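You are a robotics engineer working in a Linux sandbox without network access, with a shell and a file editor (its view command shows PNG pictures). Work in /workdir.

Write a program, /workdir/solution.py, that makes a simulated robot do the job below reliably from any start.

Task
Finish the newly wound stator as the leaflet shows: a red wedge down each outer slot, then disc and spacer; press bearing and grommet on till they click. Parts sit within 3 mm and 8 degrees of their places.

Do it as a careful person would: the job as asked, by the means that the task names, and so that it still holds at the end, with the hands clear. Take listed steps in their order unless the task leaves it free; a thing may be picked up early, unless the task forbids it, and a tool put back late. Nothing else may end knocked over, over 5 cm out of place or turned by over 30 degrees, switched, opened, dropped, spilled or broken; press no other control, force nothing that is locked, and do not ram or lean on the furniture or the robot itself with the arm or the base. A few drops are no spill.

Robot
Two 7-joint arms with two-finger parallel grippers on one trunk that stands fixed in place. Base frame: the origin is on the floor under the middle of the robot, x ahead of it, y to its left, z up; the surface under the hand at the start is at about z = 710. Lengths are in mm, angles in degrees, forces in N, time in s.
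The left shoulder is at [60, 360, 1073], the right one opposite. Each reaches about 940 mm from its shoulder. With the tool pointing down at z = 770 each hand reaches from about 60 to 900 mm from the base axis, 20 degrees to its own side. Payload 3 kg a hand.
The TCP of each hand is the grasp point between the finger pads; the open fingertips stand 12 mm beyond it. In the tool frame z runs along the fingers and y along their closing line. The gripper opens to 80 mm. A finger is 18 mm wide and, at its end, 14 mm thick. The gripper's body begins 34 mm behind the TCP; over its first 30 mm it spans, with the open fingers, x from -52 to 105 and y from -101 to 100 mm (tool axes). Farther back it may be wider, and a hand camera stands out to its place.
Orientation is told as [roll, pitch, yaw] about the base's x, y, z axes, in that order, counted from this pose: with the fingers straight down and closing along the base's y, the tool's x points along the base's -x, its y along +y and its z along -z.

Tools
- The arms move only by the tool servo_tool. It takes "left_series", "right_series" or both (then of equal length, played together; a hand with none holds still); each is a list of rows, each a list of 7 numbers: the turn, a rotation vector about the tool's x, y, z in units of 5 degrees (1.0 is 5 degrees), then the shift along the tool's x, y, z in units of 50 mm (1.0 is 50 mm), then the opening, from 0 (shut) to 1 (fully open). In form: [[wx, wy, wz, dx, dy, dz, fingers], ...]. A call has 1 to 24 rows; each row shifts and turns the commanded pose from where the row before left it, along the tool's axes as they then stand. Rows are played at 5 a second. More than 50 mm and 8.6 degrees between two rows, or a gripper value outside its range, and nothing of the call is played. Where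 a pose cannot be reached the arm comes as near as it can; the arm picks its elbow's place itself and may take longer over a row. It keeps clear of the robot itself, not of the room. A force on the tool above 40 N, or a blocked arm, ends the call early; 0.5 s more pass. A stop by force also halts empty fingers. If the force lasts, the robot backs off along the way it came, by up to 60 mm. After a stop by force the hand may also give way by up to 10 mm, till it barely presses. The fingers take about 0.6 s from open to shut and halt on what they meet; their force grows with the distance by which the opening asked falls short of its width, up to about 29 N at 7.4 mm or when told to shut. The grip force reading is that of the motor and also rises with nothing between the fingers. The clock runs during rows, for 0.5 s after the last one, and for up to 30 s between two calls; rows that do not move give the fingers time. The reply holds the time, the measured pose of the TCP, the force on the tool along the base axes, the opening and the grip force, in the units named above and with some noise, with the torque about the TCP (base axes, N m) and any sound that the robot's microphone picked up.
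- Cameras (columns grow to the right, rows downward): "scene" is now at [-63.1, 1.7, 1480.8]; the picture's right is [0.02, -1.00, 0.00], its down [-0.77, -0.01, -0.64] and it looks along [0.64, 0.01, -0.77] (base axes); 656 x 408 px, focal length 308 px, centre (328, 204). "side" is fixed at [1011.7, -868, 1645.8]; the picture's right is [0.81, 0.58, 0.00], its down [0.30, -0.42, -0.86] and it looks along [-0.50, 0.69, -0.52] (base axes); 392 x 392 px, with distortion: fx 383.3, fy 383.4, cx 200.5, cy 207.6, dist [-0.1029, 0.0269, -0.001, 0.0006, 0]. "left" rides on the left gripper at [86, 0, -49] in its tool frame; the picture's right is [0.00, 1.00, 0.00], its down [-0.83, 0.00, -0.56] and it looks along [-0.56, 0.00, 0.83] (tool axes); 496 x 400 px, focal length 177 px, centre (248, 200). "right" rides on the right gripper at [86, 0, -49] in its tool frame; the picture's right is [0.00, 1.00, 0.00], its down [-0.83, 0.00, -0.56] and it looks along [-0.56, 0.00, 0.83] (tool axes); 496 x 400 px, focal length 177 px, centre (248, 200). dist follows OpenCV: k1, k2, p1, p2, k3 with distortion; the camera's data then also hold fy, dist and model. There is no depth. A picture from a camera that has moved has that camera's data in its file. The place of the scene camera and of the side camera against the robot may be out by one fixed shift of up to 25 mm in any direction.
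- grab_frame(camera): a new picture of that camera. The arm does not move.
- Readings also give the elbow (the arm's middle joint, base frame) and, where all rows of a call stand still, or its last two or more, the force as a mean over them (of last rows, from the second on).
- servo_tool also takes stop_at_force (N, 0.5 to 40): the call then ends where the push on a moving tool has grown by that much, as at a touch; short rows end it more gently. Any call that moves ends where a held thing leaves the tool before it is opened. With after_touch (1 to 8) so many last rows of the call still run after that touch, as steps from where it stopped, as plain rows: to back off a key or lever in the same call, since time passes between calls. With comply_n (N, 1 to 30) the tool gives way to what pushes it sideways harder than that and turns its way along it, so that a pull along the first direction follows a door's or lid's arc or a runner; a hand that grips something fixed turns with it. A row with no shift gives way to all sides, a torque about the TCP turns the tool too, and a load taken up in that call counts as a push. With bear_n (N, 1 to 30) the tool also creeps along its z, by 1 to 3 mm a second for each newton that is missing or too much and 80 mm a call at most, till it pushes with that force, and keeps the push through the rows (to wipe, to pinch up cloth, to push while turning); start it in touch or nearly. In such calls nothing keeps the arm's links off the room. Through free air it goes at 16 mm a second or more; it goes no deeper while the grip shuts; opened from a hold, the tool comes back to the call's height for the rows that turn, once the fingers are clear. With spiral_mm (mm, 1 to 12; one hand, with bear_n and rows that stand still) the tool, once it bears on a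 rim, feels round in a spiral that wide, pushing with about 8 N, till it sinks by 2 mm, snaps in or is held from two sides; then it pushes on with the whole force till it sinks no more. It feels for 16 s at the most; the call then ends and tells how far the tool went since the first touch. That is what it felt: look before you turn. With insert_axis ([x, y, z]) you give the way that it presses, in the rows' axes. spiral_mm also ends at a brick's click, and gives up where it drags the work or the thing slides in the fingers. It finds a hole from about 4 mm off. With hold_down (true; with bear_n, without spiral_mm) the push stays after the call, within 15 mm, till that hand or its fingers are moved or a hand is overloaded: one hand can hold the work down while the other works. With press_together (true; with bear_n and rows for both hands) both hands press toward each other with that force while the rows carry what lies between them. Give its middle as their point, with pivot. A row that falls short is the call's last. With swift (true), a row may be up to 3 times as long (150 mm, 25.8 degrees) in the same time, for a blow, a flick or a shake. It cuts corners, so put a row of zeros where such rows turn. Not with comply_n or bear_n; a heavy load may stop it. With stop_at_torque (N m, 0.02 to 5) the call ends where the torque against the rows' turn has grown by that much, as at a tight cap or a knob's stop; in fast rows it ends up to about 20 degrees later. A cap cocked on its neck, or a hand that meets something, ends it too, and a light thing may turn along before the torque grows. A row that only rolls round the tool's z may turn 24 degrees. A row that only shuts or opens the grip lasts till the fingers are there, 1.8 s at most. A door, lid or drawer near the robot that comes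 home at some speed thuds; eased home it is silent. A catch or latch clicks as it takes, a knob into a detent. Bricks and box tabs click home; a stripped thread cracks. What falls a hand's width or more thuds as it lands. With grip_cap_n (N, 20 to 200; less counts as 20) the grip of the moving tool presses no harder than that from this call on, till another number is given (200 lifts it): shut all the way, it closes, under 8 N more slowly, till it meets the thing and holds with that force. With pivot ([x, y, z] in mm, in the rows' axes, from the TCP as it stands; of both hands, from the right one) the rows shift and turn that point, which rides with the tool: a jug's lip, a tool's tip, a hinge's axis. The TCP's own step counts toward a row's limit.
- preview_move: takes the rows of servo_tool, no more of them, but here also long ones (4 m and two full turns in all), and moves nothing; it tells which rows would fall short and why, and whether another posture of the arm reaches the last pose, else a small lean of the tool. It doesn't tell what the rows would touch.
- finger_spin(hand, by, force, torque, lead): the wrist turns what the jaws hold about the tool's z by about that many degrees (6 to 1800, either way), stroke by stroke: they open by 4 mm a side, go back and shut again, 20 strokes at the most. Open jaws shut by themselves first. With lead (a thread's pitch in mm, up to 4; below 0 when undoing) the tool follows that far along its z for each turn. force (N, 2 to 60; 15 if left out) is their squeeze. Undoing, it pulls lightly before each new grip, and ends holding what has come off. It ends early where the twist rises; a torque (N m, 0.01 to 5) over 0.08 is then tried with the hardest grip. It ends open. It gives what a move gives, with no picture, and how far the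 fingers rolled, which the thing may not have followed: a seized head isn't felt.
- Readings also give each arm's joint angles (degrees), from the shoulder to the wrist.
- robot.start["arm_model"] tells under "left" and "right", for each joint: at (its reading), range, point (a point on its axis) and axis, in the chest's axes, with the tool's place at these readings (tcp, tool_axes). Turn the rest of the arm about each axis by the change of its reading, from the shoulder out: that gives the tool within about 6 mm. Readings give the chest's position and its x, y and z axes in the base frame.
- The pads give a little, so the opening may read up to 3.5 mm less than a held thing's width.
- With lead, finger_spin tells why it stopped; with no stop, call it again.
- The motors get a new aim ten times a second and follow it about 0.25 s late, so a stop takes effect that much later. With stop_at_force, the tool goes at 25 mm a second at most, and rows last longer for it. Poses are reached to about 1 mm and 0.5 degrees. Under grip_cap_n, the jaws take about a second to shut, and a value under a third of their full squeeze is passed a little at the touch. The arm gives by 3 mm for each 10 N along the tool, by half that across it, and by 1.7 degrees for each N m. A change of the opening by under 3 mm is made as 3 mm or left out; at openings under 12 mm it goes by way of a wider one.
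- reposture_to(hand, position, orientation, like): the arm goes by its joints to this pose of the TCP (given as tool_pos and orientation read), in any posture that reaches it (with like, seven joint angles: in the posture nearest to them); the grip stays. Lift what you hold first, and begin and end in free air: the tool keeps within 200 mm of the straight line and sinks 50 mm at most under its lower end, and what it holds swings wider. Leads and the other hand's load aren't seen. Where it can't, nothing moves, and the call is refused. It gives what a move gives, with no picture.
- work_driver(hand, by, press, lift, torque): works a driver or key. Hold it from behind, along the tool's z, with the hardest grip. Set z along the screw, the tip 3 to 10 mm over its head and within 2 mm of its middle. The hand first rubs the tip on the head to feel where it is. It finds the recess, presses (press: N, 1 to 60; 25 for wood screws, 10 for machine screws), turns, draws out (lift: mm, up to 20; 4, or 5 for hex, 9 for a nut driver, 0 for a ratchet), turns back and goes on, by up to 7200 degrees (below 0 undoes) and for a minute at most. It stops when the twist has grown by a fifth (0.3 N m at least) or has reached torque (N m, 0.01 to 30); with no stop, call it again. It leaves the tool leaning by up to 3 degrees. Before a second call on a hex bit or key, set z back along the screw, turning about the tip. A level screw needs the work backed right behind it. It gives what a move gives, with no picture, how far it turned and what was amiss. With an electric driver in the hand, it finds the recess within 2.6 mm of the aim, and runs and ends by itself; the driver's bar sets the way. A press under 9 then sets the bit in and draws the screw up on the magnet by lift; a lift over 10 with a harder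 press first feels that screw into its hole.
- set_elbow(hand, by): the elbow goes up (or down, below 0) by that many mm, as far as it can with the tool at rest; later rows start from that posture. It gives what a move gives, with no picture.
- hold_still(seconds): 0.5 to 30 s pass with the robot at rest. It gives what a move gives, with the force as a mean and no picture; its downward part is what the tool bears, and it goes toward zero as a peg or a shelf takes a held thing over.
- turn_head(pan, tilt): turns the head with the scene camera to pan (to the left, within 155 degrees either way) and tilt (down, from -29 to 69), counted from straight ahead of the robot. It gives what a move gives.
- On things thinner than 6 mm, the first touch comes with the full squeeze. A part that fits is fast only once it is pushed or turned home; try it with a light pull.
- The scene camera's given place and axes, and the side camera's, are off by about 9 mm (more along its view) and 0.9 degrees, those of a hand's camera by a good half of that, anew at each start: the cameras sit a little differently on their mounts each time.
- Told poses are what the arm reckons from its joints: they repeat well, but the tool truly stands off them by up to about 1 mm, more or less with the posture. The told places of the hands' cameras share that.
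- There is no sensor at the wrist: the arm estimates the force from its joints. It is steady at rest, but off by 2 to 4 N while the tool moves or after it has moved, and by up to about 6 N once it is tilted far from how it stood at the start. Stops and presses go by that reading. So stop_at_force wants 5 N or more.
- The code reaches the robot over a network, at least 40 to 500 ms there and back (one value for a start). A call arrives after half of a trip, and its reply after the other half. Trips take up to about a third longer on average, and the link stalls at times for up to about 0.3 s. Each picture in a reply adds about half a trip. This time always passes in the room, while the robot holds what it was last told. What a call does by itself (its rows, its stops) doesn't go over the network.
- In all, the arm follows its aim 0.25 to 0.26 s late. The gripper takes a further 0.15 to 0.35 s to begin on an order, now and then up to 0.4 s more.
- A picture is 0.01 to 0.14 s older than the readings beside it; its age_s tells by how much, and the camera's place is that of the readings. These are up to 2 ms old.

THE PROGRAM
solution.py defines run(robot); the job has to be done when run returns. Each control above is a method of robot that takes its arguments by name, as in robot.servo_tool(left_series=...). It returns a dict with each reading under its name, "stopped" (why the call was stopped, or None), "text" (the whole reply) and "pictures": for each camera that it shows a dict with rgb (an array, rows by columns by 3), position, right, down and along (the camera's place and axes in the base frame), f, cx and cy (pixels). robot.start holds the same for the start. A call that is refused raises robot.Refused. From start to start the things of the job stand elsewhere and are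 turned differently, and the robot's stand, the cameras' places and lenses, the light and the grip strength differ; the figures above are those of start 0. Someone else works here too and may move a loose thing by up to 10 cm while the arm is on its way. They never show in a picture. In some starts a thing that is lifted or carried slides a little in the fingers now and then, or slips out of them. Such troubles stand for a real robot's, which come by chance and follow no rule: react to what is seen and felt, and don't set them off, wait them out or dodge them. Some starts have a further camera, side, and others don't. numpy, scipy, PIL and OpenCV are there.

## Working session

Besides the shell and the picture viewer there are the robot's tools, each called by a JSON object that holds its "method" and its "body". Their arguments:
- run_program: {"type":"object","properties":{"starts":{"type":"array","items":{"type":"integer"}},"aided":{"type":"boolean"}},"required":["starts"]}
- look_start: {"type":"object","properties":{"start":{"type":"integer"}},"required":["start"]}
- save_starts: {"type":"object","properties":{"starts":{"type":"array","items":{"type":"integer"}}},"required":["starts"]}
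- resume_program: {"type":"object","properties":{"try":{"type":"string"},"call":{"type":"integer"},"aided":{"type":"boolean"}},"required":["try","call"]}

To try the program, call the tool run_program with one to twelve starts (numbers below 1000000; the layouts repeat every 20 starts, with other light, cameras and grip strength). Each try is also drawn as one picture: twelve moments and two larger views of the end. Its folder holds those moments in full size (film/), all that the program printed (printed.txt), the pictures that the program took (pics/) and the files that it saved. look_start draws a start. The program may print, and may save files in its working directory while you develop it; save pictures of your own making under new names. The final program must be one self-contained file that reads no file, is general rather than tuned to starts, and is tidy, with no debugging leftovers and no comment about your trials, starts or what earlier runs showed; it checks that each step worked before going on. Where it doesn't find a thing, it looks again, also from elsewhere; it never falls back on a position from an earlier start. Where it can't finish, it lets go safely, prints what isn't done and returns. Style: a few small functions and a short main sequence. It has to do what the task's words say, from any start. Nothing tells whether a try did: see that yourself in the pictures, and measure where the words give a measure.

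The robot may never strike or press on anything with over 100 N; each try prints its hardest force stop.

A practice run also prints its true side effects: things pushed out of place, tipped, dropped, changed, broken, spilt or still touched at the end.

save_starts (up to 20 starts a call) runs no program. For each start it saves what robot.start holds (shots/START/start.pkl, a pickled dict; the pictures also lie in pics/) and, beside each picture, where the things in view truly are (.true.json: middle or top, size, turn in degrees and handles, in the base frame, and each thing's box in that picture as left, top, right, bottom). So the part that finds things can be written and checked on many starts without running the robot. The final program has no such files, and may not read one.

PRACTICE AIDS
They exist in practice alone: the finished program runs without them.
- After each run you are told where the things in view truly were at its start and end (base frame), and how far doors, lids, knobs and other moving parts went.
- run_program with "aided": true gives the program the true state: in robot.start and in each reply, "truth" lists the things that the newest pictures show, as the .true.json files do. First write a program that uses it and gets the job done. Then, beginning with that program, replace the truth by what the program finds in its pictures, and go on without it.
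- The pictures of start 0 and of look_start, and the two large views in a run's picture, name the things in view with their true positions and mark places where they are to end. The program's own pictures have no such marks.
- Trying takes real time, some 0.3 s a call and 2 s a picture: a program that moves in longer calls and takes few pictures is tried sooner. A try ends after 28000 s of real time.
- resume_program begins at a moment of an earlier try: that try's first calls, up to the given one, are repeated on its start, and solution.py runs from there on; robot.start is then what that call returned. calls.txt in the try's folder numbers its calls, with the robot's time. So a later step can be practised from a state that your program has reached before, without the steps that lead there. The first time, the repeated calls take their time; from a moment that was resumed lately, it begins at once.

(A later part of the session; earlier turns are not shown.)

View /tmp/m.png

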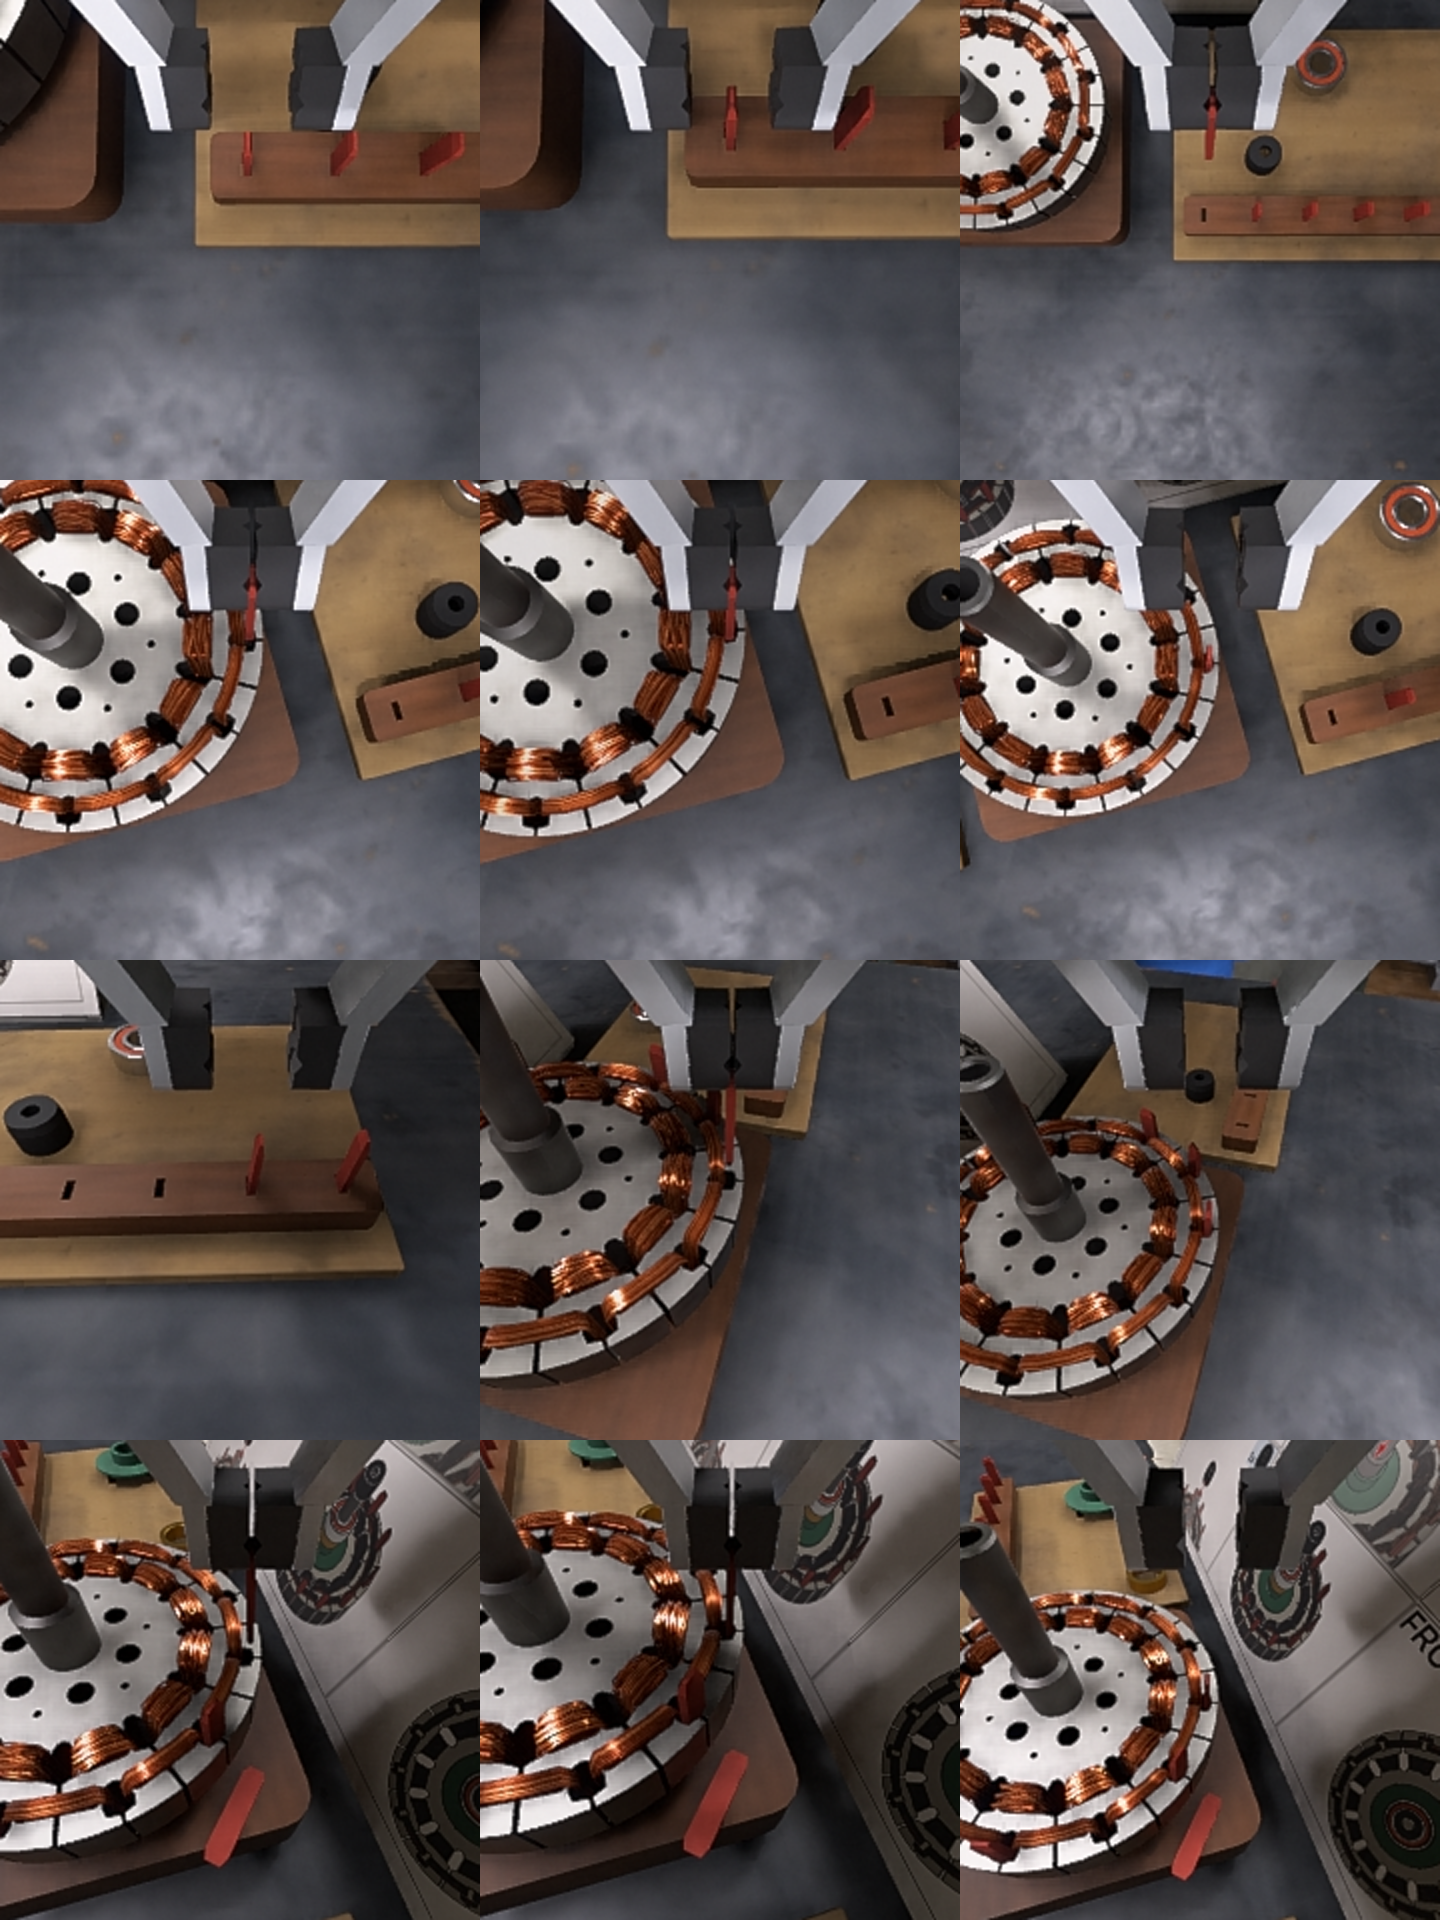

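```bash
cd /workdir && ls && cat devlib.py && cat geo.py && cat mk.sh
```

```text
devlib.py
exp
fit0.py
fit1.py
geo.py
mk.sh
mont.py
pics
plot.py
runs
shots
solution.py
start0
summ.py
v1.py
v2.py
import os, pickle
import numpy as np
from scipy.spatial.transform import Rotation as Rot
R0=np.diag([-1.,1.,-1.])
np.set_printoptions(suppress=True,precision=2,linewidth=200)
def ori(r,p,y): return Rot.from_euler('xyz',[r,p,y],degrees=True).as_matrix()@R0
LOG=[]
class Arm:
    def __init__(s,robot,side):
        s.r=robot; s.side=side; s.last=robot.start; s.g=min(1.0,robot.start[side+'_grip_width']/80); s.quiet=False
    @property
    def p(s): return np.array(s.last[s.side+'_tool_pos'])
    @property
    def R(s): return ori(*s.last[s.side+'_orientation'])
    @property
    def F(s): return np.array(s.last[s.side+'_force'])
    @property
    def w(s): return s.last[s.side+'_grip_width']
    def rows(s,rows,tag='',**kw):
        s.last=s.r.servo_tool(**{s.side+'_series':[[float(v) for v in r] for r in rows]},**kw)
        s.say(tag); return s.last
    def say(s,tag):
        extra=[l for l in s.last['text'].split('\n') if not l.startswith(('left','right','chest','head','time'))]
        if not s.quiet: print(s.side[0],tag,'->',s.p,s.last[s.side+'_orientation'],'F',s.last[s.side+'_force'],'w',s.w,s.last[s.side+'_finger_force'],'t',s.last['time_s'],*extra)
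    def move(s,p,R=None,g=None,step=40,still=0,**kw):
        p=np.array(p,float); R=s.R if R is None else R
        if g is not None: s.g=g
        p0,Ra=s.p,s.R
        rv=Rot.from_matrix(Ra.T@R).as_rotvec()
        n=int(max(1,np.ceil(np.linalg.norm(p-p0)/step),np.ceil(np.degrees(np.linalg.norm(rv))/8)))
        rows=[]
        for i in range(n):
            Ri=Ra@Rot.from_rotvec(rv*i/n).as_matrix()
            rows.append([*(np.degrees(rv)/n/5),*(Ri.T@(p-p0)/n/50),s.g])
        rows+=[[0]*6+[s.g]]*still
        for i in range(0,len(rows),24):
            s.rows(rows[i:i+24],str(np.round(p,1)),**kw)
            if s.last['stopped']: break
        return s.last
    def grip(s,g,n=1,**kw):
        s.g=g; return s.rows([[0]*6+[g]]*n,'grip %.2f'%g,**kw)
    def hold(s,t=0.5):
        s.last=s.r.hold_still(seconds=t); s.say('hold'); return s.last
    def shot(s,cam=None):
        r=s.r.grab_frame(camera=cam or s.side)
        LOG.append(dict(cam=cam or s.side,pic=r['pictures'][cam or s.side],last={k:v for k,v in s.last.items() if k!='pictures'},truth=r.get('truth')))
        return r
def save(): pickle.dump(LOG,open('log.pkl','wb'))
def truth(r,name):
    return [t for t in r.get('truth',[]) if name in t['name']]
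def U(a): a=np.radians(a); return np.array([np.cos(a),np.sin(a),0])
Z=np.array([0,0,1.])
def settle(A,p,R,tol=0.25,n=8):
    """come to p within tol across tool y"""
    q=A.quiet; A.quiet=True
    for i in range(n):
        d=A.R.T@(p-A.p)
        if abs(d[1])<tol and np.abs(d).max()<.8 and Rot.from_matrix(A.R.T@R).magnitude()<.01: break
        rv=np.degrees(Rot.from_matrix(A.R.T@R).as_rotvec())/5
        j=np.array([0,3.,0])
        A.rows([[*rv,*(d+j)/50,A.g],[0,0,0,*(-j/50),A.g]])
    A.quiet=q
    return i,A.R.T@(A.p-p)
def near(r,name,p):
    T=truth(r,name)
    if not T: return None
    t=min(T,key=lambda t:np.linalg.norm(np.array(t['centre'])-p)); return t['centre'],t.get('yaw'),t.get('tilt')
import json, numpy as np, cv2
from PIL import Image
def load(path):
    path=path.replace('.png','')
    d=json.load(open(path+'.json'))
    d={k:(np.array(v) if isinstance(v,list) else v) for k,v in d.items()}
    d['rgb']=np.array(Image.open(path+'.png').convert('RGB'))
    return d
def proj(c,P):
    d=np.asarray(P,float)-c['position']
    z=d@c['along']
    return np.stack([c['cx']+c['f']*(d@c['right'])/z,c['cy']+c['f']*(d@c['down'])/z],-1)
def ray(c,uv):
    uv=np.asarray(uv,float)
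    return c['along']+((uv[...,0]-c['cx'])/c['f'])[...,None]*c['right']+((uv[...,1]-c['cy'])/c['f'])[...,None]*c['down']
def onz(c,uv,z):
    r=ray(c,uv); return c['position']+r*((z-c['position'][2])/r[...,2])[...,None]
def ortho(c,o,ax,ay,w,h,res):
    u,v=np.meshgrid((np.arange(int(w/res))+.5)*res-w/2,(np.arange(int(h/res))+.5)*res-h/2)
    P=np.array(o,float)+u[...,None]*np.array(ax,float)+v[...,None]*np.array(ay,float)
    uv=(proj(c,P)-0.5).astype(np.float32)
    return cv2.remap(c['rgb'],uv[...,0],uv[...,1],cv2.INTER_CUBIC)
def top(c,o,w,res): return ortho(c,o,[0,-1,0],[-1,0,0],w,w,res)
#!/bin/bash
# usage: mk.sh experiment.py  -> solution.py = devlib + experiment
cat devlib.py "$1" > solution.py
```

```bash
cd /workdir && cat fit0.py && cat fit1.py && cat exp/e7.py && cat mont.py
```

```text
import pickle,numpy as np,cv2
from scipy.optimize import least_squares
from scipy.ndimage import map_coordinates, gaussian_filter1d
from scipy.spatial.transform import Rotation as Rot
from geo import *
np.set_printoptions(suppress=True,precision=2,linewidth=200)
def U(a): a=np.radians(a); return np.stack([np.cos(a),np.sin(a),0*a],-1)
G0=np.array([20.2,-18.5,4.0,26.8,11.5,1.3,66.0])
def model(G):
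    P=[];N=[];K=[]
    for k in range(6):
        for a in np.arange(0,360,30.): P.append(G[0]*U(G[1]+60.*k)+G[2]*U(a));N.append(U(a));K.append(0)
        for a in np.arange(0,360,60.): P.append(G[3]*U(G[4]+60.*k)+G[5]*U(a));N.append(U(a));K.append(1)
    for k in range(24):
        for a in (3.75,7.5,11.25): P.append(G[6]*U(15.*k+a));N.append(-U(15.*k+a));K.append(2)
        for r in ((62.5,64.5) if k%2==0 else (64.9,)): P.append(r*U(15.*k));N.append(U(15.*k+90));K.append(3)
    for k in range(12):
        P.append(52*U(30.*k));N.append(U(30.*k+90));K.append(3)
    return np.array(P),np.array(N),np.array(K)
def corr(c,e):
    R=np.stack([c['right'],c['down'],c['along']],1); R=Rot.from_matrix(R).as_matrix()
    d=dict(c); d['position']=c['position']+R@e[:3]; R=R@Rot.from_rotvec(np.radians(e[3:6])).as_matrix()
    d['right'],d['down'],d['along']=R.T; 
    if len(e)>6: d['f']=c['f']+e[6]
    return d
def measure(c,S,G,reach):
    P,N,K=model(G); P=P+S
    g=c['rgb'].min(2).astype(np.float32)
    uv=proj(c,P); T=np.cross(N,[0,0,1.]); t=proj(c,P+.1*T)-uv; t/=np.linalg.norm(t,axis=1)[:,None]
    n=t[:,::-1]*[1,-1]; n*=np.sign(np.sum(n*(proj(c,P+.1*N)-uv),1))[:,None]
    s=np.arange(-reach-2,reach+2.01,.25)
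    pts=uv[:,None,None]+s[None,:,None,None]*n[:,None,None]+np.array([-.7,0,.7])[None,None,:,None]*t[:,None,None]
    pr=map_coordinates(g,[pts[...,1]-.5,pts[...,0]-.5],order=1,mode='nearest').mean(2)
    d1=gaussian_filter1d(pr,2.4,axis=1,order=1)*4; d2=gaussian_filter1d(pr,3,axis=1,order=2)*16
    r=np.where((K==3)[:,None],d2,d1)[:,7:-7]; s=s[7:-7]
    i=np.argmax(r[:,1:-1],1)+1; j=np.arange(len(i)); a,b,cc=r[j,i-1],r[j,i],r[j,i+1]
    off=s[i]+.25*np.clip(.5*(a-cc)/np.minimum(a-2*b+cc,-1e-6),-1,1)
    ok=(b>=a)&(b>=cc)&(b>.1*np.median(pr.max(1)))&(uv>4).all(1)&(uv<[492,396]).all(1)
    # hidden by shaft or windings
    v=c['position']-P; v=v/v[:,2:]
    for h in np.arange(0,62,3.): ok&=np.linalg.norm((P-S+h*v)[:,:2],axis=1)>(11.5 if h<20 else 9)
    for h in (3,6):
        rr=np.linalg.norm((P-S+h*v)[:,:2],axis=1); ok&=~(((rr>54)&(rr<60.5))|((rr>36)&(rr<49)))
    return ok,uv+off[:,None]*n,n
def resid(c,S,G,m,bias=0):
    P,N,K=model(G); ok,q,n=m
    return (np.sum((proj(c,P+S)-q)*n,1)+bias*(K<3))[ok]
def template(res,scale):
    w=int(140/res)|1; y,x=np.mgrid[:w,:w]; X=-(y-w//2)*res/scale; Y=-(x-w//2)*res/scale; r=np.hypot(X,Y)
    T=np.zeros((w,w),np.float32); T[(r<35)|((r>49)&(r<54))|((r>60)&(r<66))]=1; T[r<10]=.4
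    for k in range(6):
        p=G0[0]*U(G0[1]+60.*k); T[np.hypot(X-p[0],Y-p[1])<4]=0
    return cv2.GaussianBlur(T,(0,0),1)
def coarse(c,S):
    im=top(c,S,190,.7).min(2).astype(np.float32); best=None
    for sc in np.arange(.86,1.1,.02):
        r=cv2.matchTemplate(im,template(.7,sc),cv2.TM_CCOEFF_NORMED); _,v,_,l=cv2.minMaxLoc(r)
        if best is None or v>best[0]: best=(v,sc,(np.array(l)-(r.shape[0]-1)/2)*.7)
    v,sc,l=best; seen=S+[-l[1],-l[0],0]
    true=c['position']+(seen-c['position'])/sc
    R=np.stack([c['right'],c['down'],c['along']],1)
    return np.r_[R.T@(S-true),0,0,0],v
def pnp(c,S,G,e=None):
    if e is None: e,v=coarse(c,S)
    e=np.r_[e[:6],0]
    for reach in (4,3,2,1.5,1.5):
        m=measure(corr(c,e[:6]),S,G,reach)
        o=least_squares(lambda e:resid(corr(c,e[:6]),S,G,m,e[6]),e,loss='cauchy',f_scale=reach/6); e=o.x
    return e,m,o.fun
if __name__=='__main__':
    L=pickle.load(open('runs/007_start0/log.pkl','rb'))
    S=np.array([565,-50,776.]); out=[]
    for l in L:
        e,m,r=pnp(l['pic'],S,G0); out.append((e,m)); print(l['cam'],e,m[0].sum(),np.median(abs(r)).round(2))
    pickle.dump(out,open('/tmp/pnp.pkl','wb'))
from fit0 import *
import fit0, functools
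L=pickle.load(open('runs/007_start0/log.pkl','rb')); out=pickle.load(open('/tmp/pnp.pkl','rb'))
_m=fit0.model
@functools.lru_cache(50)
def mm(G): return _m(np.array(G))
fit0.model=lambda G: mm(tuple(G))
for side,idx in (('right',range(15)),('left',range(15,30))):
  for freeG in (0,1):
    def un(x):
        e=x[:6]; S=x[6:9]; G=G0.copy()
        G[:6]=x[10:16]
        if freeG: G[6]=x[16]; e=np.r_[e,x[17]]
        return e,S,G,x[9]
    def f(x):
        e,S,G,b=un(x)
        return np.concatenate([resid(corr(L[i]['pic'],e),S,G,out[i][1],b) for i in idx])
    x=np.r_[out[idx[0]][0][:6],565,-50,776,0,G0,0]
    o=least_squares(f,x,loss='cauchy',f_scale=.4)
    print(side,o.x,np.median(abs(o.fun)))
    e,S,G,b=un(o.x)
    if not freeG:
      for i in idx:
        c=corr(L[i]['pic'],e)
        q=least_squares(lambda d:resid(c,S+d,G,out[i][1],b),np.zeros(3),loss='cauchy',f_scale=.3)
        print('   ',i,q.x,np.median(abs(q.fun)).round(2))
def run(robot):
    A=Arm(robot,'right'); A.quiet=True
    S=np.array([565.47,-50.22,0])
    A.move([520,-200,880],ori(0,0,0),g=.25)
    for k,(th,al,r) in enumerate([(-105,30,61),(-75,30,61.7),(-135,30,60.3),(-45,30,61),(-165,0,61),(-15,0,61)]):
        w=np.array([513.4,-170.2-32*k,752]); tw=7 if al else 0; dz=-1.2 if al else 6
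        R=ori(0,al,0); p=w+[tw,0,dz]
        A.move([*A.p[:2],870]); A.move([*p[:2],870],R,g=.25); A.move(p+25*Z,R); settle(A,p+25*Z,R); A.shot()
        A.move(p,R,step=10); print('pick',settle(A,p,R)); F0=A.F; A.shot()
        A.grip(0); off=A.R.T@(w-34*Z-A.p); A.say('shut')
        A.move(p+20*Z,R,step=5); A.move([*p[:2],870],R); A.say('lifted'); rr=A.shot(); print(near(rr,'red wedge',A.p))
        R=ori(0,al,th+90); slot=S+r*U(th)+768.4*Z; p=slot-R@off
        A.move([*p[:2],870],R); A.move(p+8*Z,R); print('hover',settle(A,p+8*Z,R)); F0=A.F; A.shot()
        depth=10.5 if al else p[2]-804.5
        A.move(A.p-(8+depth)*Z,R,step=2,stop_at_force=5); print('slot',th,r,'depth',round(p[2]-A.p[2],1),'of',depth,'dev',(A.p-p)@U(th),'dF',A.F-F0,A.last['stopped'])
        rr=A.shot()
        A.grip(.17,3); A.say('open'); A.move(A.p+40*Z,R,step=10); rr=A.shot(); print('end',slot,near(rr,'red wedge',slot))
    save()
import sys
from PIL import Image, ImageDraw
def mont(files,out,cols=2,scale=2,crop=None,rot=False):
    ims=[]
    for f in files:
        im=Image.open(f).convert('RGB')
        if crop: im=im.crop(crop)
        if rot: im=im.rotate(180)
        im=im.resize((int(im.width*scale),int(im.height*scale)),Image.BICUBIC)
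        ImageDraw.Draw(im).text((3,3),f.split('/')[-1],fill=(255,255,0))
        ims.append(im)
    w=max(i.width for i in ims);h=max(i.height for i in ims)
    W=Image.new('RGB',(w*min(cols,len(ims)),h*((len(ims)+cols-1)//cols)))
    for i,im in enumerate(ims): W.paste(im,((i%cols)*w,(i//cols)*h))
    W.save(out)
if __name__=='__main__':
    import argparse
    a=argparse.ArgumentParser(); a.add_argument('files',nargs='+'); a.add_argument('-o',default='/tmp/m.png'); a.add_argument('-c',type=int,default=2); a.add_argument('-s',type=float,default=2); a.add_argument('--crop',type=int,nargs=4); a.add_argument('--rot',action='store_true')
    x=a.parse_args(); mont(x.files,x.o,x.c,x.s,x.crop,x.rot)
```

View /workdir/start0/pics/000_scene.png

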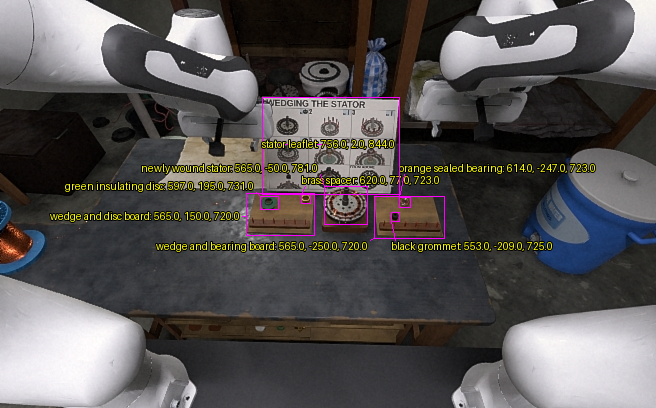

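```bash
cd /workdir && ls runs runs/*/pics | head -150; cat summ.py; python summ.py | head -80; cat shots/0/pics/*scene*.true.json | head -c 3000
```

```text
runs:
002_start6
003_start0
004_start0
005_start0
006_start0
007_start0
008_start0
009_start0

runs/002_start6/pics:
000_left.json
000_left.png
000_right.json
000_right.png
000_scene.json
000_scene.png
000_side.json
000_side.png

runs/003_start0/pics:
000_left.json
000_left.png
000_right.json
000_right.png
000_scene.json
000_scene.png
000_side.json
000_side.png
003_right.json
003_right.png
005_right.json
005_right.png
008_right.json
008_right.png
010_right.json
010_right.png
012_right.json
012_right.png
014_right.json
014_right.png
017_right.json
017_right.png
019_right.json
019_right.png
021_right.json
021_right.png
024_right.json
024_right.png
026_right.json
026_right.png
028_right.json
028_right.png
031_right.json
031_right.png
033_right.json
033_right.png
035_right.json
035_right.png
037_right.json
037_right.png
041_left.json
041_left.png
043_left.json
043_left.png
045_left.json
045_left.png

runs/004_start0/pics:
000_left.json
000_left.png
000_right.json
000_right.png
000_scene.json
000_scene.png
000_side.json
000_side.png
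016_right.json
016_right.png
019_right.json
019_right.png
021_right.json
021_right.png
023_right.json
023_right.png
025_right.json
025_right.png
028_right.json
028_right.png
030_right.json
030_right.png
032_right.json
032_right.png
034_right.json
034_right.png
037_right.json
037_right.png
039_right.json
039_right.png
042_right.json
042_right.png
045_right.json
045_right.png
047_right.json
047_right.png
049_right.json
049_right.png
051_right.json
051_right.png
057_left.json
057_left.png
059_left.json
059_left.png
062_left.json
062_left.png
064_left.json
064_left.png
065_side.json
065_side.png

runs/005_start0/pics:
000_left.json
000_left.png
000_right.json
000_right.png
000_scene.json
000_scene.png
000_side.json
000_side.png
005_right.json
005_right.png
007_right.json
007_right.png
009_right.json
009_right.png
011_right.json
011_right.png

runs/006_start0/pics:
000_left.json
000_left.png
000_right.json
000_right.png
000_scene.json
000_scene.png
000_side.json
000_side.png

runs/007_start0/pics:
000_left.json
import json,glob,pickle
for s in range(20):
    th={}
    for f in glob.glob(f'shots/{s}/pics/*.true.json'):
        for t in json.load(open(f))['things']:
            th[(t['name'],tuple(t['centre']))]=t
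    d=pickle.load(open(f'shots/{s}/start.pkl','rb'))
    print('==',s,d['left_tool_pos'],d['right_tool_pos'],d['left_orientation'],d['right_orientation'],list(d['pictures']),d['pictures']['left']['f'],d['pictures']['scene']['f'],d['pictures']['scene']['position'],d['chest position'],d['head pan, tilt'])
    w=[t for k,t in sorted(th.items()) if 'red wedge' in k[0]]
    print('  wedges',len(w),set((t['name'],tuple(t.get('size',[])),t.get('yaw'),t['centre'][2]) for t in w),[tuple(t['centre'][:2]) for t in w])
    for k,t in sorted(th.items()):
        if 'red wedge' not in k[0]: print('  ',t['name'],t['centre'],t.get('yaw'),'tilt',t.get('tilt'),t.get('foot_top_z'))
== 0 [525.6, 227.7, 1018.6] [515.1, -281.4, 1081.6] [0.0, 0.0, 0.0] [0.0, 0.0, 0.0] ['scene', 'right', 'left', 'side'] 176.9 308.1 [ -63.1    1.7 1480.8] [0.1, -0.0, 1073.1] [1.0, 50.3]
  wedges 8 {('long red wedge', (2.0, 8.0, 34.0), -90.0, 735.0)} [(513.0, -202.0), (513.0, -170.0), (513.0, 70.0), (513.0, 102.0), (513.0, 134.0), (513.0, 166.0), (513.0, 198.0), (513.0, 230.0)]
   black grommet [553.0, -209.0, 725.0] 100.0 tilt 0 [718.0, 733.0]
   brass spacer [620.0, 77.0, 723.0] 47.0 tilt 0 [718.0, 728.0]
   green insulating disc [597.0, 195.0, 731.0] -90.0 tilt 0 [726.0, 736.0]
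   newly wound stator [565.0, -50.0, 781.0] -90.0 tilt 0 [725.0, 838.0]
   orange sealed bearing [614.0, -247.0, 723.0] -34.0 tilt 0 [718.0, 729.0]
   stator leaflet [756.0, 2.0, 844.0] -90.0 tilt 0 [711.0, 976.0]
   wedge and bearing board [565.0, -250.0, 720.0] -90.0 tilt 0 [710.0, 730.0]
   wedge and disc board [565.0, 150.0, 720.0] -90.0 tilt 0 [710.0, 730.0]
== 1 [443.8, 294.0, 1042.7] [608.6, -165.7, 1066.3] [0.0, -0.2, -0.1] [0.0, 0.0, 0.0] ['scene', 'right', 'left', 'side'] 176.9 320.5 [ -64.9    8.2 1478.9] [-0.1, -0.1, 1072.7] [4.8, 51.3]
  wedges 7 {('long red wedge', (2.0, 8.0, 34.0), -90.0, 735.0), ('long red wedge', (2.0, 8.0, 34.0), -92.0, 735.0)} [(450.0, -178.0), (451.0, -146.0), (452.0, -114.0), (454.0, -82.0), (455.0, -50.0), (456.0, -18.0), (463.0, 220.0)]
   black grommet [597.0, -90.0, 721.0] -69.0 tilt 22 [708.0, 734.0]
   brass spacer [541.0, 226.0, 723.0] -179.0 tilt 0 [718.0, 728.0]
   green insulating disc [547.0, 345.0, 731.0] -90.0 tilt 0 [726.0, 736.0]
   newly wound stator [515.0, 100.0, 781.0] -90.0 tilt 0 [725.0, 838.0]
   orange sealed bearing [511.0, -209.0, 721.0] 121.0 tilt 19 [708.0, 734.0]
   stator leaflet [706.0, 152.0, 844.0] -90.0 tilt 0 [711.0, 976.0]
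   wedge and bearing board [505.0, -100.0, 720.0] -92.0 tilt 0 [710.0, 730.0]
   wedge and disc board [515.0, 300.0, 720.0] -90.0 tilt 0 [710.0, 730.0]
   wedging block [515.0, 100.0, 730.0] -90.0 tilt 0 [710.0, 750.0]
== 2 [520.2, 272.7, 1044.4] [488.8, -191.3, 999.4] [0.0, 0.0, 0.0] [0.0, -0.1, 0.1] ['scene', 'right', 'left', 'side'] 176.9 274.4 [ -61.7    3.8 1482.5] [-0.0, -0.0, 1073.0] [2.2, 49.2]
  wedges 8 {('long red wedge', (2.0, 8.0, 34.0), -90.0, 735.0), ('long red wedge', (2.0, 8.0, 34.0), -89.0, 735.0)} [(508.0, -111.0), (509.0, -175.0), (509.0, -143.0), (513.0, 120.0), (513.0, 152.0), (513.0, 184.0), (513.0, 216.0), (513.0, 248.0)]
   black grommet [606.0, -263.0, 725.0] -143.0 tilt 0 [718.0, 733.0]
   brass spacer [581.0, 154.0, 723.0] 45.0 tilt 0 [718.0, 728.0]
   green insulating disc [597.0, 245.0, 731.0] -90.0 tilt 0 [726.0, 736.0]
   newly wound stator [565.0, 0.0, 781.0] -90.0 tilt 0 [725.0, 838.0]
   orange sealed bearing [623.0, -157.0, 723.0] -79.0 tilt 0 [718.0, 729.0]
   wedge and bearing board [562.0, -189.0, 720.0] -89.0 tilt 0 [710.0, 730.0]
   wedge and disc board [565.0, 200.0, 720.0] -90.0 tilt 0 [710.0, 730.0]
   wedging block [565.0, 0.0, 730.0] -90.0 tilt 0 [710.0, 750.0]
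== 3 [409.1, 320.8, 1073.3] [640.9, -129.9, 1080.1] [0.0, 0.0, 0.0] [0.0, 0.0, -0.1] ['scene', 'right', 'left', 'side'] 176.9 323.3 [ -68.3   11.7 1475.5] [0.2, -0.0, 1073.1] [7.0, 53.3]
  wedges 8 {('long red wedge', (2.0, 8.0, 34.0), -88.0, 735.0), ('long red wedge', (2.0, 8.0, 34.0), -90.0, 735.0)} [(458.0, 251.0), (459.0, 219.0), (463.0, -180.0), (463.0, -148.0), (463.0, -116.0), (463.0, -84.0), (463.0, -52.0), (463.0, -20.0)]
   black grommet [423.0, -135.0, 721.0] -76.0 tilt 23 [709.0, 733.0]
   brass spacer [537.0, 229.0, 723.0] -3.0 tilt 0 [718.0, 728.0]
   green insulating disc [539.0, 347.0, 731.0] -88.0 tilt 0 [726.0, 736.0]
   newly wound stator [515.0, 100.0, 781.0] -90.0 tilt 0 [725.0, 838.0]
   orange sealed bearing [423.0, -192.0, 720.0] -174.0 tilt 17 [709.0, 731.0]
   stator leaflet [706.0, 152.0, 844.0] -90.0 tilt 0 [711.0, 976.0]
   wedge and bearing board [515.0, -100.0, 720.0] -90.0 tilt 0 [710.0, 730.0]
   wedge and disc board [509.0, 301.0, 720.0] -88.0 tilt 0 [710.0, 730.0]
== 4 [534.7, 316.7, 1091.9] [649.6, -231.5, 1012.6] [0.0, 0.0, -0.1] [0.0, 0.1, 0.1] ['scene', 'right', 'left', 'side'] 176.9 310.4 [ -67.5    6.3 1475.9] [-0.1, -0.1, 1072.9] [3.7, 53.1]
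  wedges 2 {('long red wedge', (2.0, 8.0, 34.0), -90.0, 735.0)} [(463.0, 120.0), (463.0, 152.0)]
   black grommet [546.0, -121.0, 725.0] 148.0 tilt 0 [718.0, 733.0]
   brass spacer [500.0, 106.0, 723.0] 25.0 tilt 0 [718.0, 728.0]
   copper wire [630.0, 483.0, 718.0] None tilt None None
   green insulating disc [547.0, 245.0, 731.0] -90.0 tilt 0 [726.0, 736.0]
   newly wound stator [515.0, 0.0, 781.0] -90.0 tilt 0 [725.0, 838.0]
   orange sealed bearing [524.0, -199.0, 723.0] 122.0 tilt 0 [718.0, 729.0]
   stator leaflet [706.0, 52.0, 844.0] -90.0 tilt 0 [711.0, 976.0]
   wedge and bearing board [509.0, -216.0, 720.0] -90.0 tilt 0 [710.0, 730.0]
   wedge and disc board [515.0, 200.0, 720.0] -90.0 tilt 0 [710.0, 730.0]
   wedging block [515.0, 0.0, 730.0] -90.0 tilt 0 [710.0, 750.0]
== 5 [505.3, 339.6, 1049.4] [518.4, -66.0, 1007.7] [0.0, 0.0, 0.0] [0.0, 0.0, 0.0] ['scene', 'right', 'left', 'side'] 176.9 322.5 [ -64.1    9.4 1479.9] [-0.1, -0.0, 1073.1] [5.4, 50.7]
  wedges 10 {('long red wedge', (2.0, 8.0, 34.0), -90.0, 735.0), ('long red wedge', (2.0, 8.0, 34.0), -87.0, 735.0)} [(458.0, 317.0), (459.0, 285.0), (461.0, 253.0), (462.0, 221.0), (463.0, -180.0), (463.0, -148.0), (463.0, -116.0), (463.0, -84.0), (463.0, -52.0), (463.0, -20.0)]
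   black grommet [518.0, -99.0, 725.0] -127.0 tilt 0 [718.0, 733.0]
   brass spacer [570.0, 234.0, 723.0] -77.0 tilt 0 [718.0, 728.0]
   green insulating disc [540.0, 349.0, 731.0] -87.0 tilt 0 [726.0, 736.0]
   newly wound stator [515.0, 100.0, 781.0] -90.0 tilt 0 [725.0, 838.0]
   orange sealed bearing [558.0, -11.0, 723.0] -140.0 tilt 0 [718.0, 729.0]
   wedge and bearing board [515.0, -100.0, 720.0] -90.0 tilt 0 [710.0, 730.0]
== 6 [633.1, 257.2, 1100.9] [584.3, -250.8, 1051.3] [0.0, 0.0, 0.0] [0.0, 0.0, 0.0] ['scene', 'right', 'left', 'side'] 176.9 321.2 [ -78.3   -6.2 1465.2] [-0.1, 0.1, 1073.2] [-4.2, 59.8]
  wedges 5 {('long red wedge', (2.0, 8.0, 34.0), -90.0, 735.0)} [(513.0, -170.0), (513.0, 70.0), (513.0, 102.0), (513.0, 134.0), (513.0, 166.0)]
   black grommet [680.0, -257.0, 717.0] 45.0 tilt 180 [710.0, 725.0]
   brass spacer [563.0, 97.0, 723.0] 82.0 tilt 0 [718.0, 728.0]
   copper wire [680.0, 433.0, 718.0] None tilt None None
   green insulating disc [597.0, 195.0, 731.0] -90.0 tilt 0 [726.0, 736.0]
   newly wound stator [565.0, -50.0, 781.0] -90.0 tilt 0 [725.0, 838.0]
   orange sealed bearing [569.0, -217.0, 723.0] -131.0 tilt 0 [718.0, 729.0]
   stator leaflet [756.0, 2.0, 844.0] -90.0 tilt 0 [711.0, 976.0]
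   wedge and bearing board [565.0, -250.0, 720.0] -90.0 tilt 0 [710.0, 730.0]
   wedge and disc board [565.0, 150.0, 720.0] -90.0 tilt 0 [710.0, 730.0]
   wedging block [565.0, -50.0, 730.0] -90.0 tilt 0 [710.0, 750.0]
== 7 [614.2, 298.7, 1020.8] [550.7, -177.0, 1040.2] [0.0, 0.0, 0.0] [-0.1, 0.1, -0.1] ['scene', 'right', 'left', 'side'] 176.9 306.5 [-6.5100e+01  5.0000e-01  1.4782e+03] [0.1, 0.0, 1073.0] [0.3, 51.7]
  wedges 6 {('long red wedge', (2.0, 8.0, 34.0), -90.0, 735.0)} [(463.0, -70.0), (463.0, 170.0), (463.0, 202.0), (463.0, 234.0), (463.0, 266.0), (463.0, 330.0)]
   black grommet [632.0, -205.0, 717.0] -135.0 tilt 180 [710.0, 725.0]
   brass spacer [547.0, 200.0, 723.0] -90.0 tilt 0 [718.0, 728.0]
   copper wire [630.0, 533.0, 718.0] None tilt None None
   green insulating disc [547.0, 295.0, 731.0] -90.0 tilt 0 [726.0, 736.0]
   newly wound stator [515.0, 50.0, 781.0] -90.0 tilt 0 [725.0, 838.0]
{"time_s": 0.0, "things": [{"name": "long red wedge", "centre": [513.0, 230.0, 735.0], "size": [2.0, 8.0, 34.0], "yaw": -90.0, "tilt": 0, "foot_top_z": [718.0, 752.0]}, {"name": "long red wedge", "centre": [513.0, -170.0, 735.0], "size": [2.0, 8.0, 34.0], "yaw": -90.0, "tilt": 0, "foot_top_z": [718.0, 752.0]}, {"name": "long red wedge", "centre": [513.0, 198.0, 735.0], "size": [2.0, 8.0, 34.0], "yaw": -90.0, "tilt": 0, "foot_top_z": [718.0, 752.0]}, {"name": "long red wedge", "centre": [513.0, -202.0, 735.0], "size": [2.0, 8.0, 34.0], "yaw": -90.0, "tilt": 0, "foot_top_z": [718.0, 752.0]}, {"name": "long red wedge", "centre": [513.0, 166.0, 735.0], "size": [2.0, 8.0, 34.0], "yaw": -90.0, "tilt": 0, "foot_top_z": [718.0, 752.0]}, {"name": "long red wedge", "centre": [513.0, 134.0, 735.0], "size": [2.0, 8.0, 34.0], "yaw": -90.0, "tilt": 0, "foot_top_z": [718.0, 752.0]},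 {"name": "long red wedge", "centre": [513.0, 102.0, 735.0], "size": [2.0, 8.0, 34.0], "yaw": -90.0, "tilt": 0, "foot_top_z": [718.0, 752.0]}, {"name": "long red wedge", "centre": [513.0, 70.0, 735.0], "size": [2.0, 8.0, 34.0], "yaw": -90.0, "tilt": 0, "foot_top_z": [718.0, 752.0]}, {"name": "green insulating disc", "centre": [597.0, 195.0, 731.0], "size": [56.0, 56.0, 10.0], "yaw": -90.0, "tilt": 0, "foot_top_z": [726.0, 736.0], "box": [260, 196, 278, 209]}, {"name": "brass spacer", "centre": [620.0, 77.0, 723.0], "size": [29.0, 29.0, 10.0], "yaw": 47.0, "tilt": 0, "foot_top_z": [718.0, 728.0], "box": [301, 194, 310, 203]}, {"name": "orange sealed bearing", "centre": [614.0, -247.0, 723.0], "size": [35.0, 35.0, 11.0], "yaw": -34.0, "tilt": 0, "foot_top_z": [718.0, 729.0], "box": [399, 197, 410, 207]}, {"name": "black grommet", "centre": [553.0, -209.0, 725.0], "size": [23.0, 23.0, 15.0], "yaw": 100.0, "tilt": 0, "foot_top_z": [718.0, 733.0], "box": [391, 212, 399, 221]}, {"name": "wedge and disc board", "centre": [565.0, 150.0, 720.0], "size": [200.0, 160.0, 20.0], "yaw": -90.0, "tilt": 0, "foot_top_z": [710.0, 730.0], "box": [246, 193, 314, 235]}, {"name": "wedge and bearing board", "centre": [565.0, -250.0, 720.0], "size": [200.0, 160.0, 20.0], "yaw": -90.0, "tilt": 0, "foot_top_z": [710.0, 730.0], "box": [374, 196, 444, 238]}, {"name": "newly wound stator", "centre": [565.0, -50.0, 781.0], "size": [132.0, 132.0, 113.0], "yaw": -90.0, "tilt": 0, "foot_top_z": [725.0, 838.0], "box": [324, 186, 367, 224]}, {"name": "stator leaflet", "centre": [756.0, 2.0, 844.0], "size": [420.0, 193.0, 265.0], "yaw": -90.0, "tilt": 0, "foot_top_z": [711.0, 976.0], "box": [262, 97, 399, 194]}]}Traceback (most recent call last):
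  File "/workdir/summ.py", line 12, in <module>
    if 'red wedge' not in k[0]: print('  ',t['name'],t['centre'],t.get('yaw'),'tilt',t.get('tilt'),t.get('foot_top_z'))
                                ~~~~~^^^^^^^^^^^^^^^^^^^^^^^^^^^^^^^^^^^^^^^^^^^^^^^^^^^^^^^^^^^^^^^^^^^^^^^^^^^^^^^^^^
BrokenPipeError: [Errno 32] Broken pipe
```

```bash
cd /workdir && python mont.py runs/003_start0/pics/0{03,05,08,10,12,14,17,19,21,24,26,28}_right.png -c 4 -s 0.8 --rot
```

```text
(no output)
```

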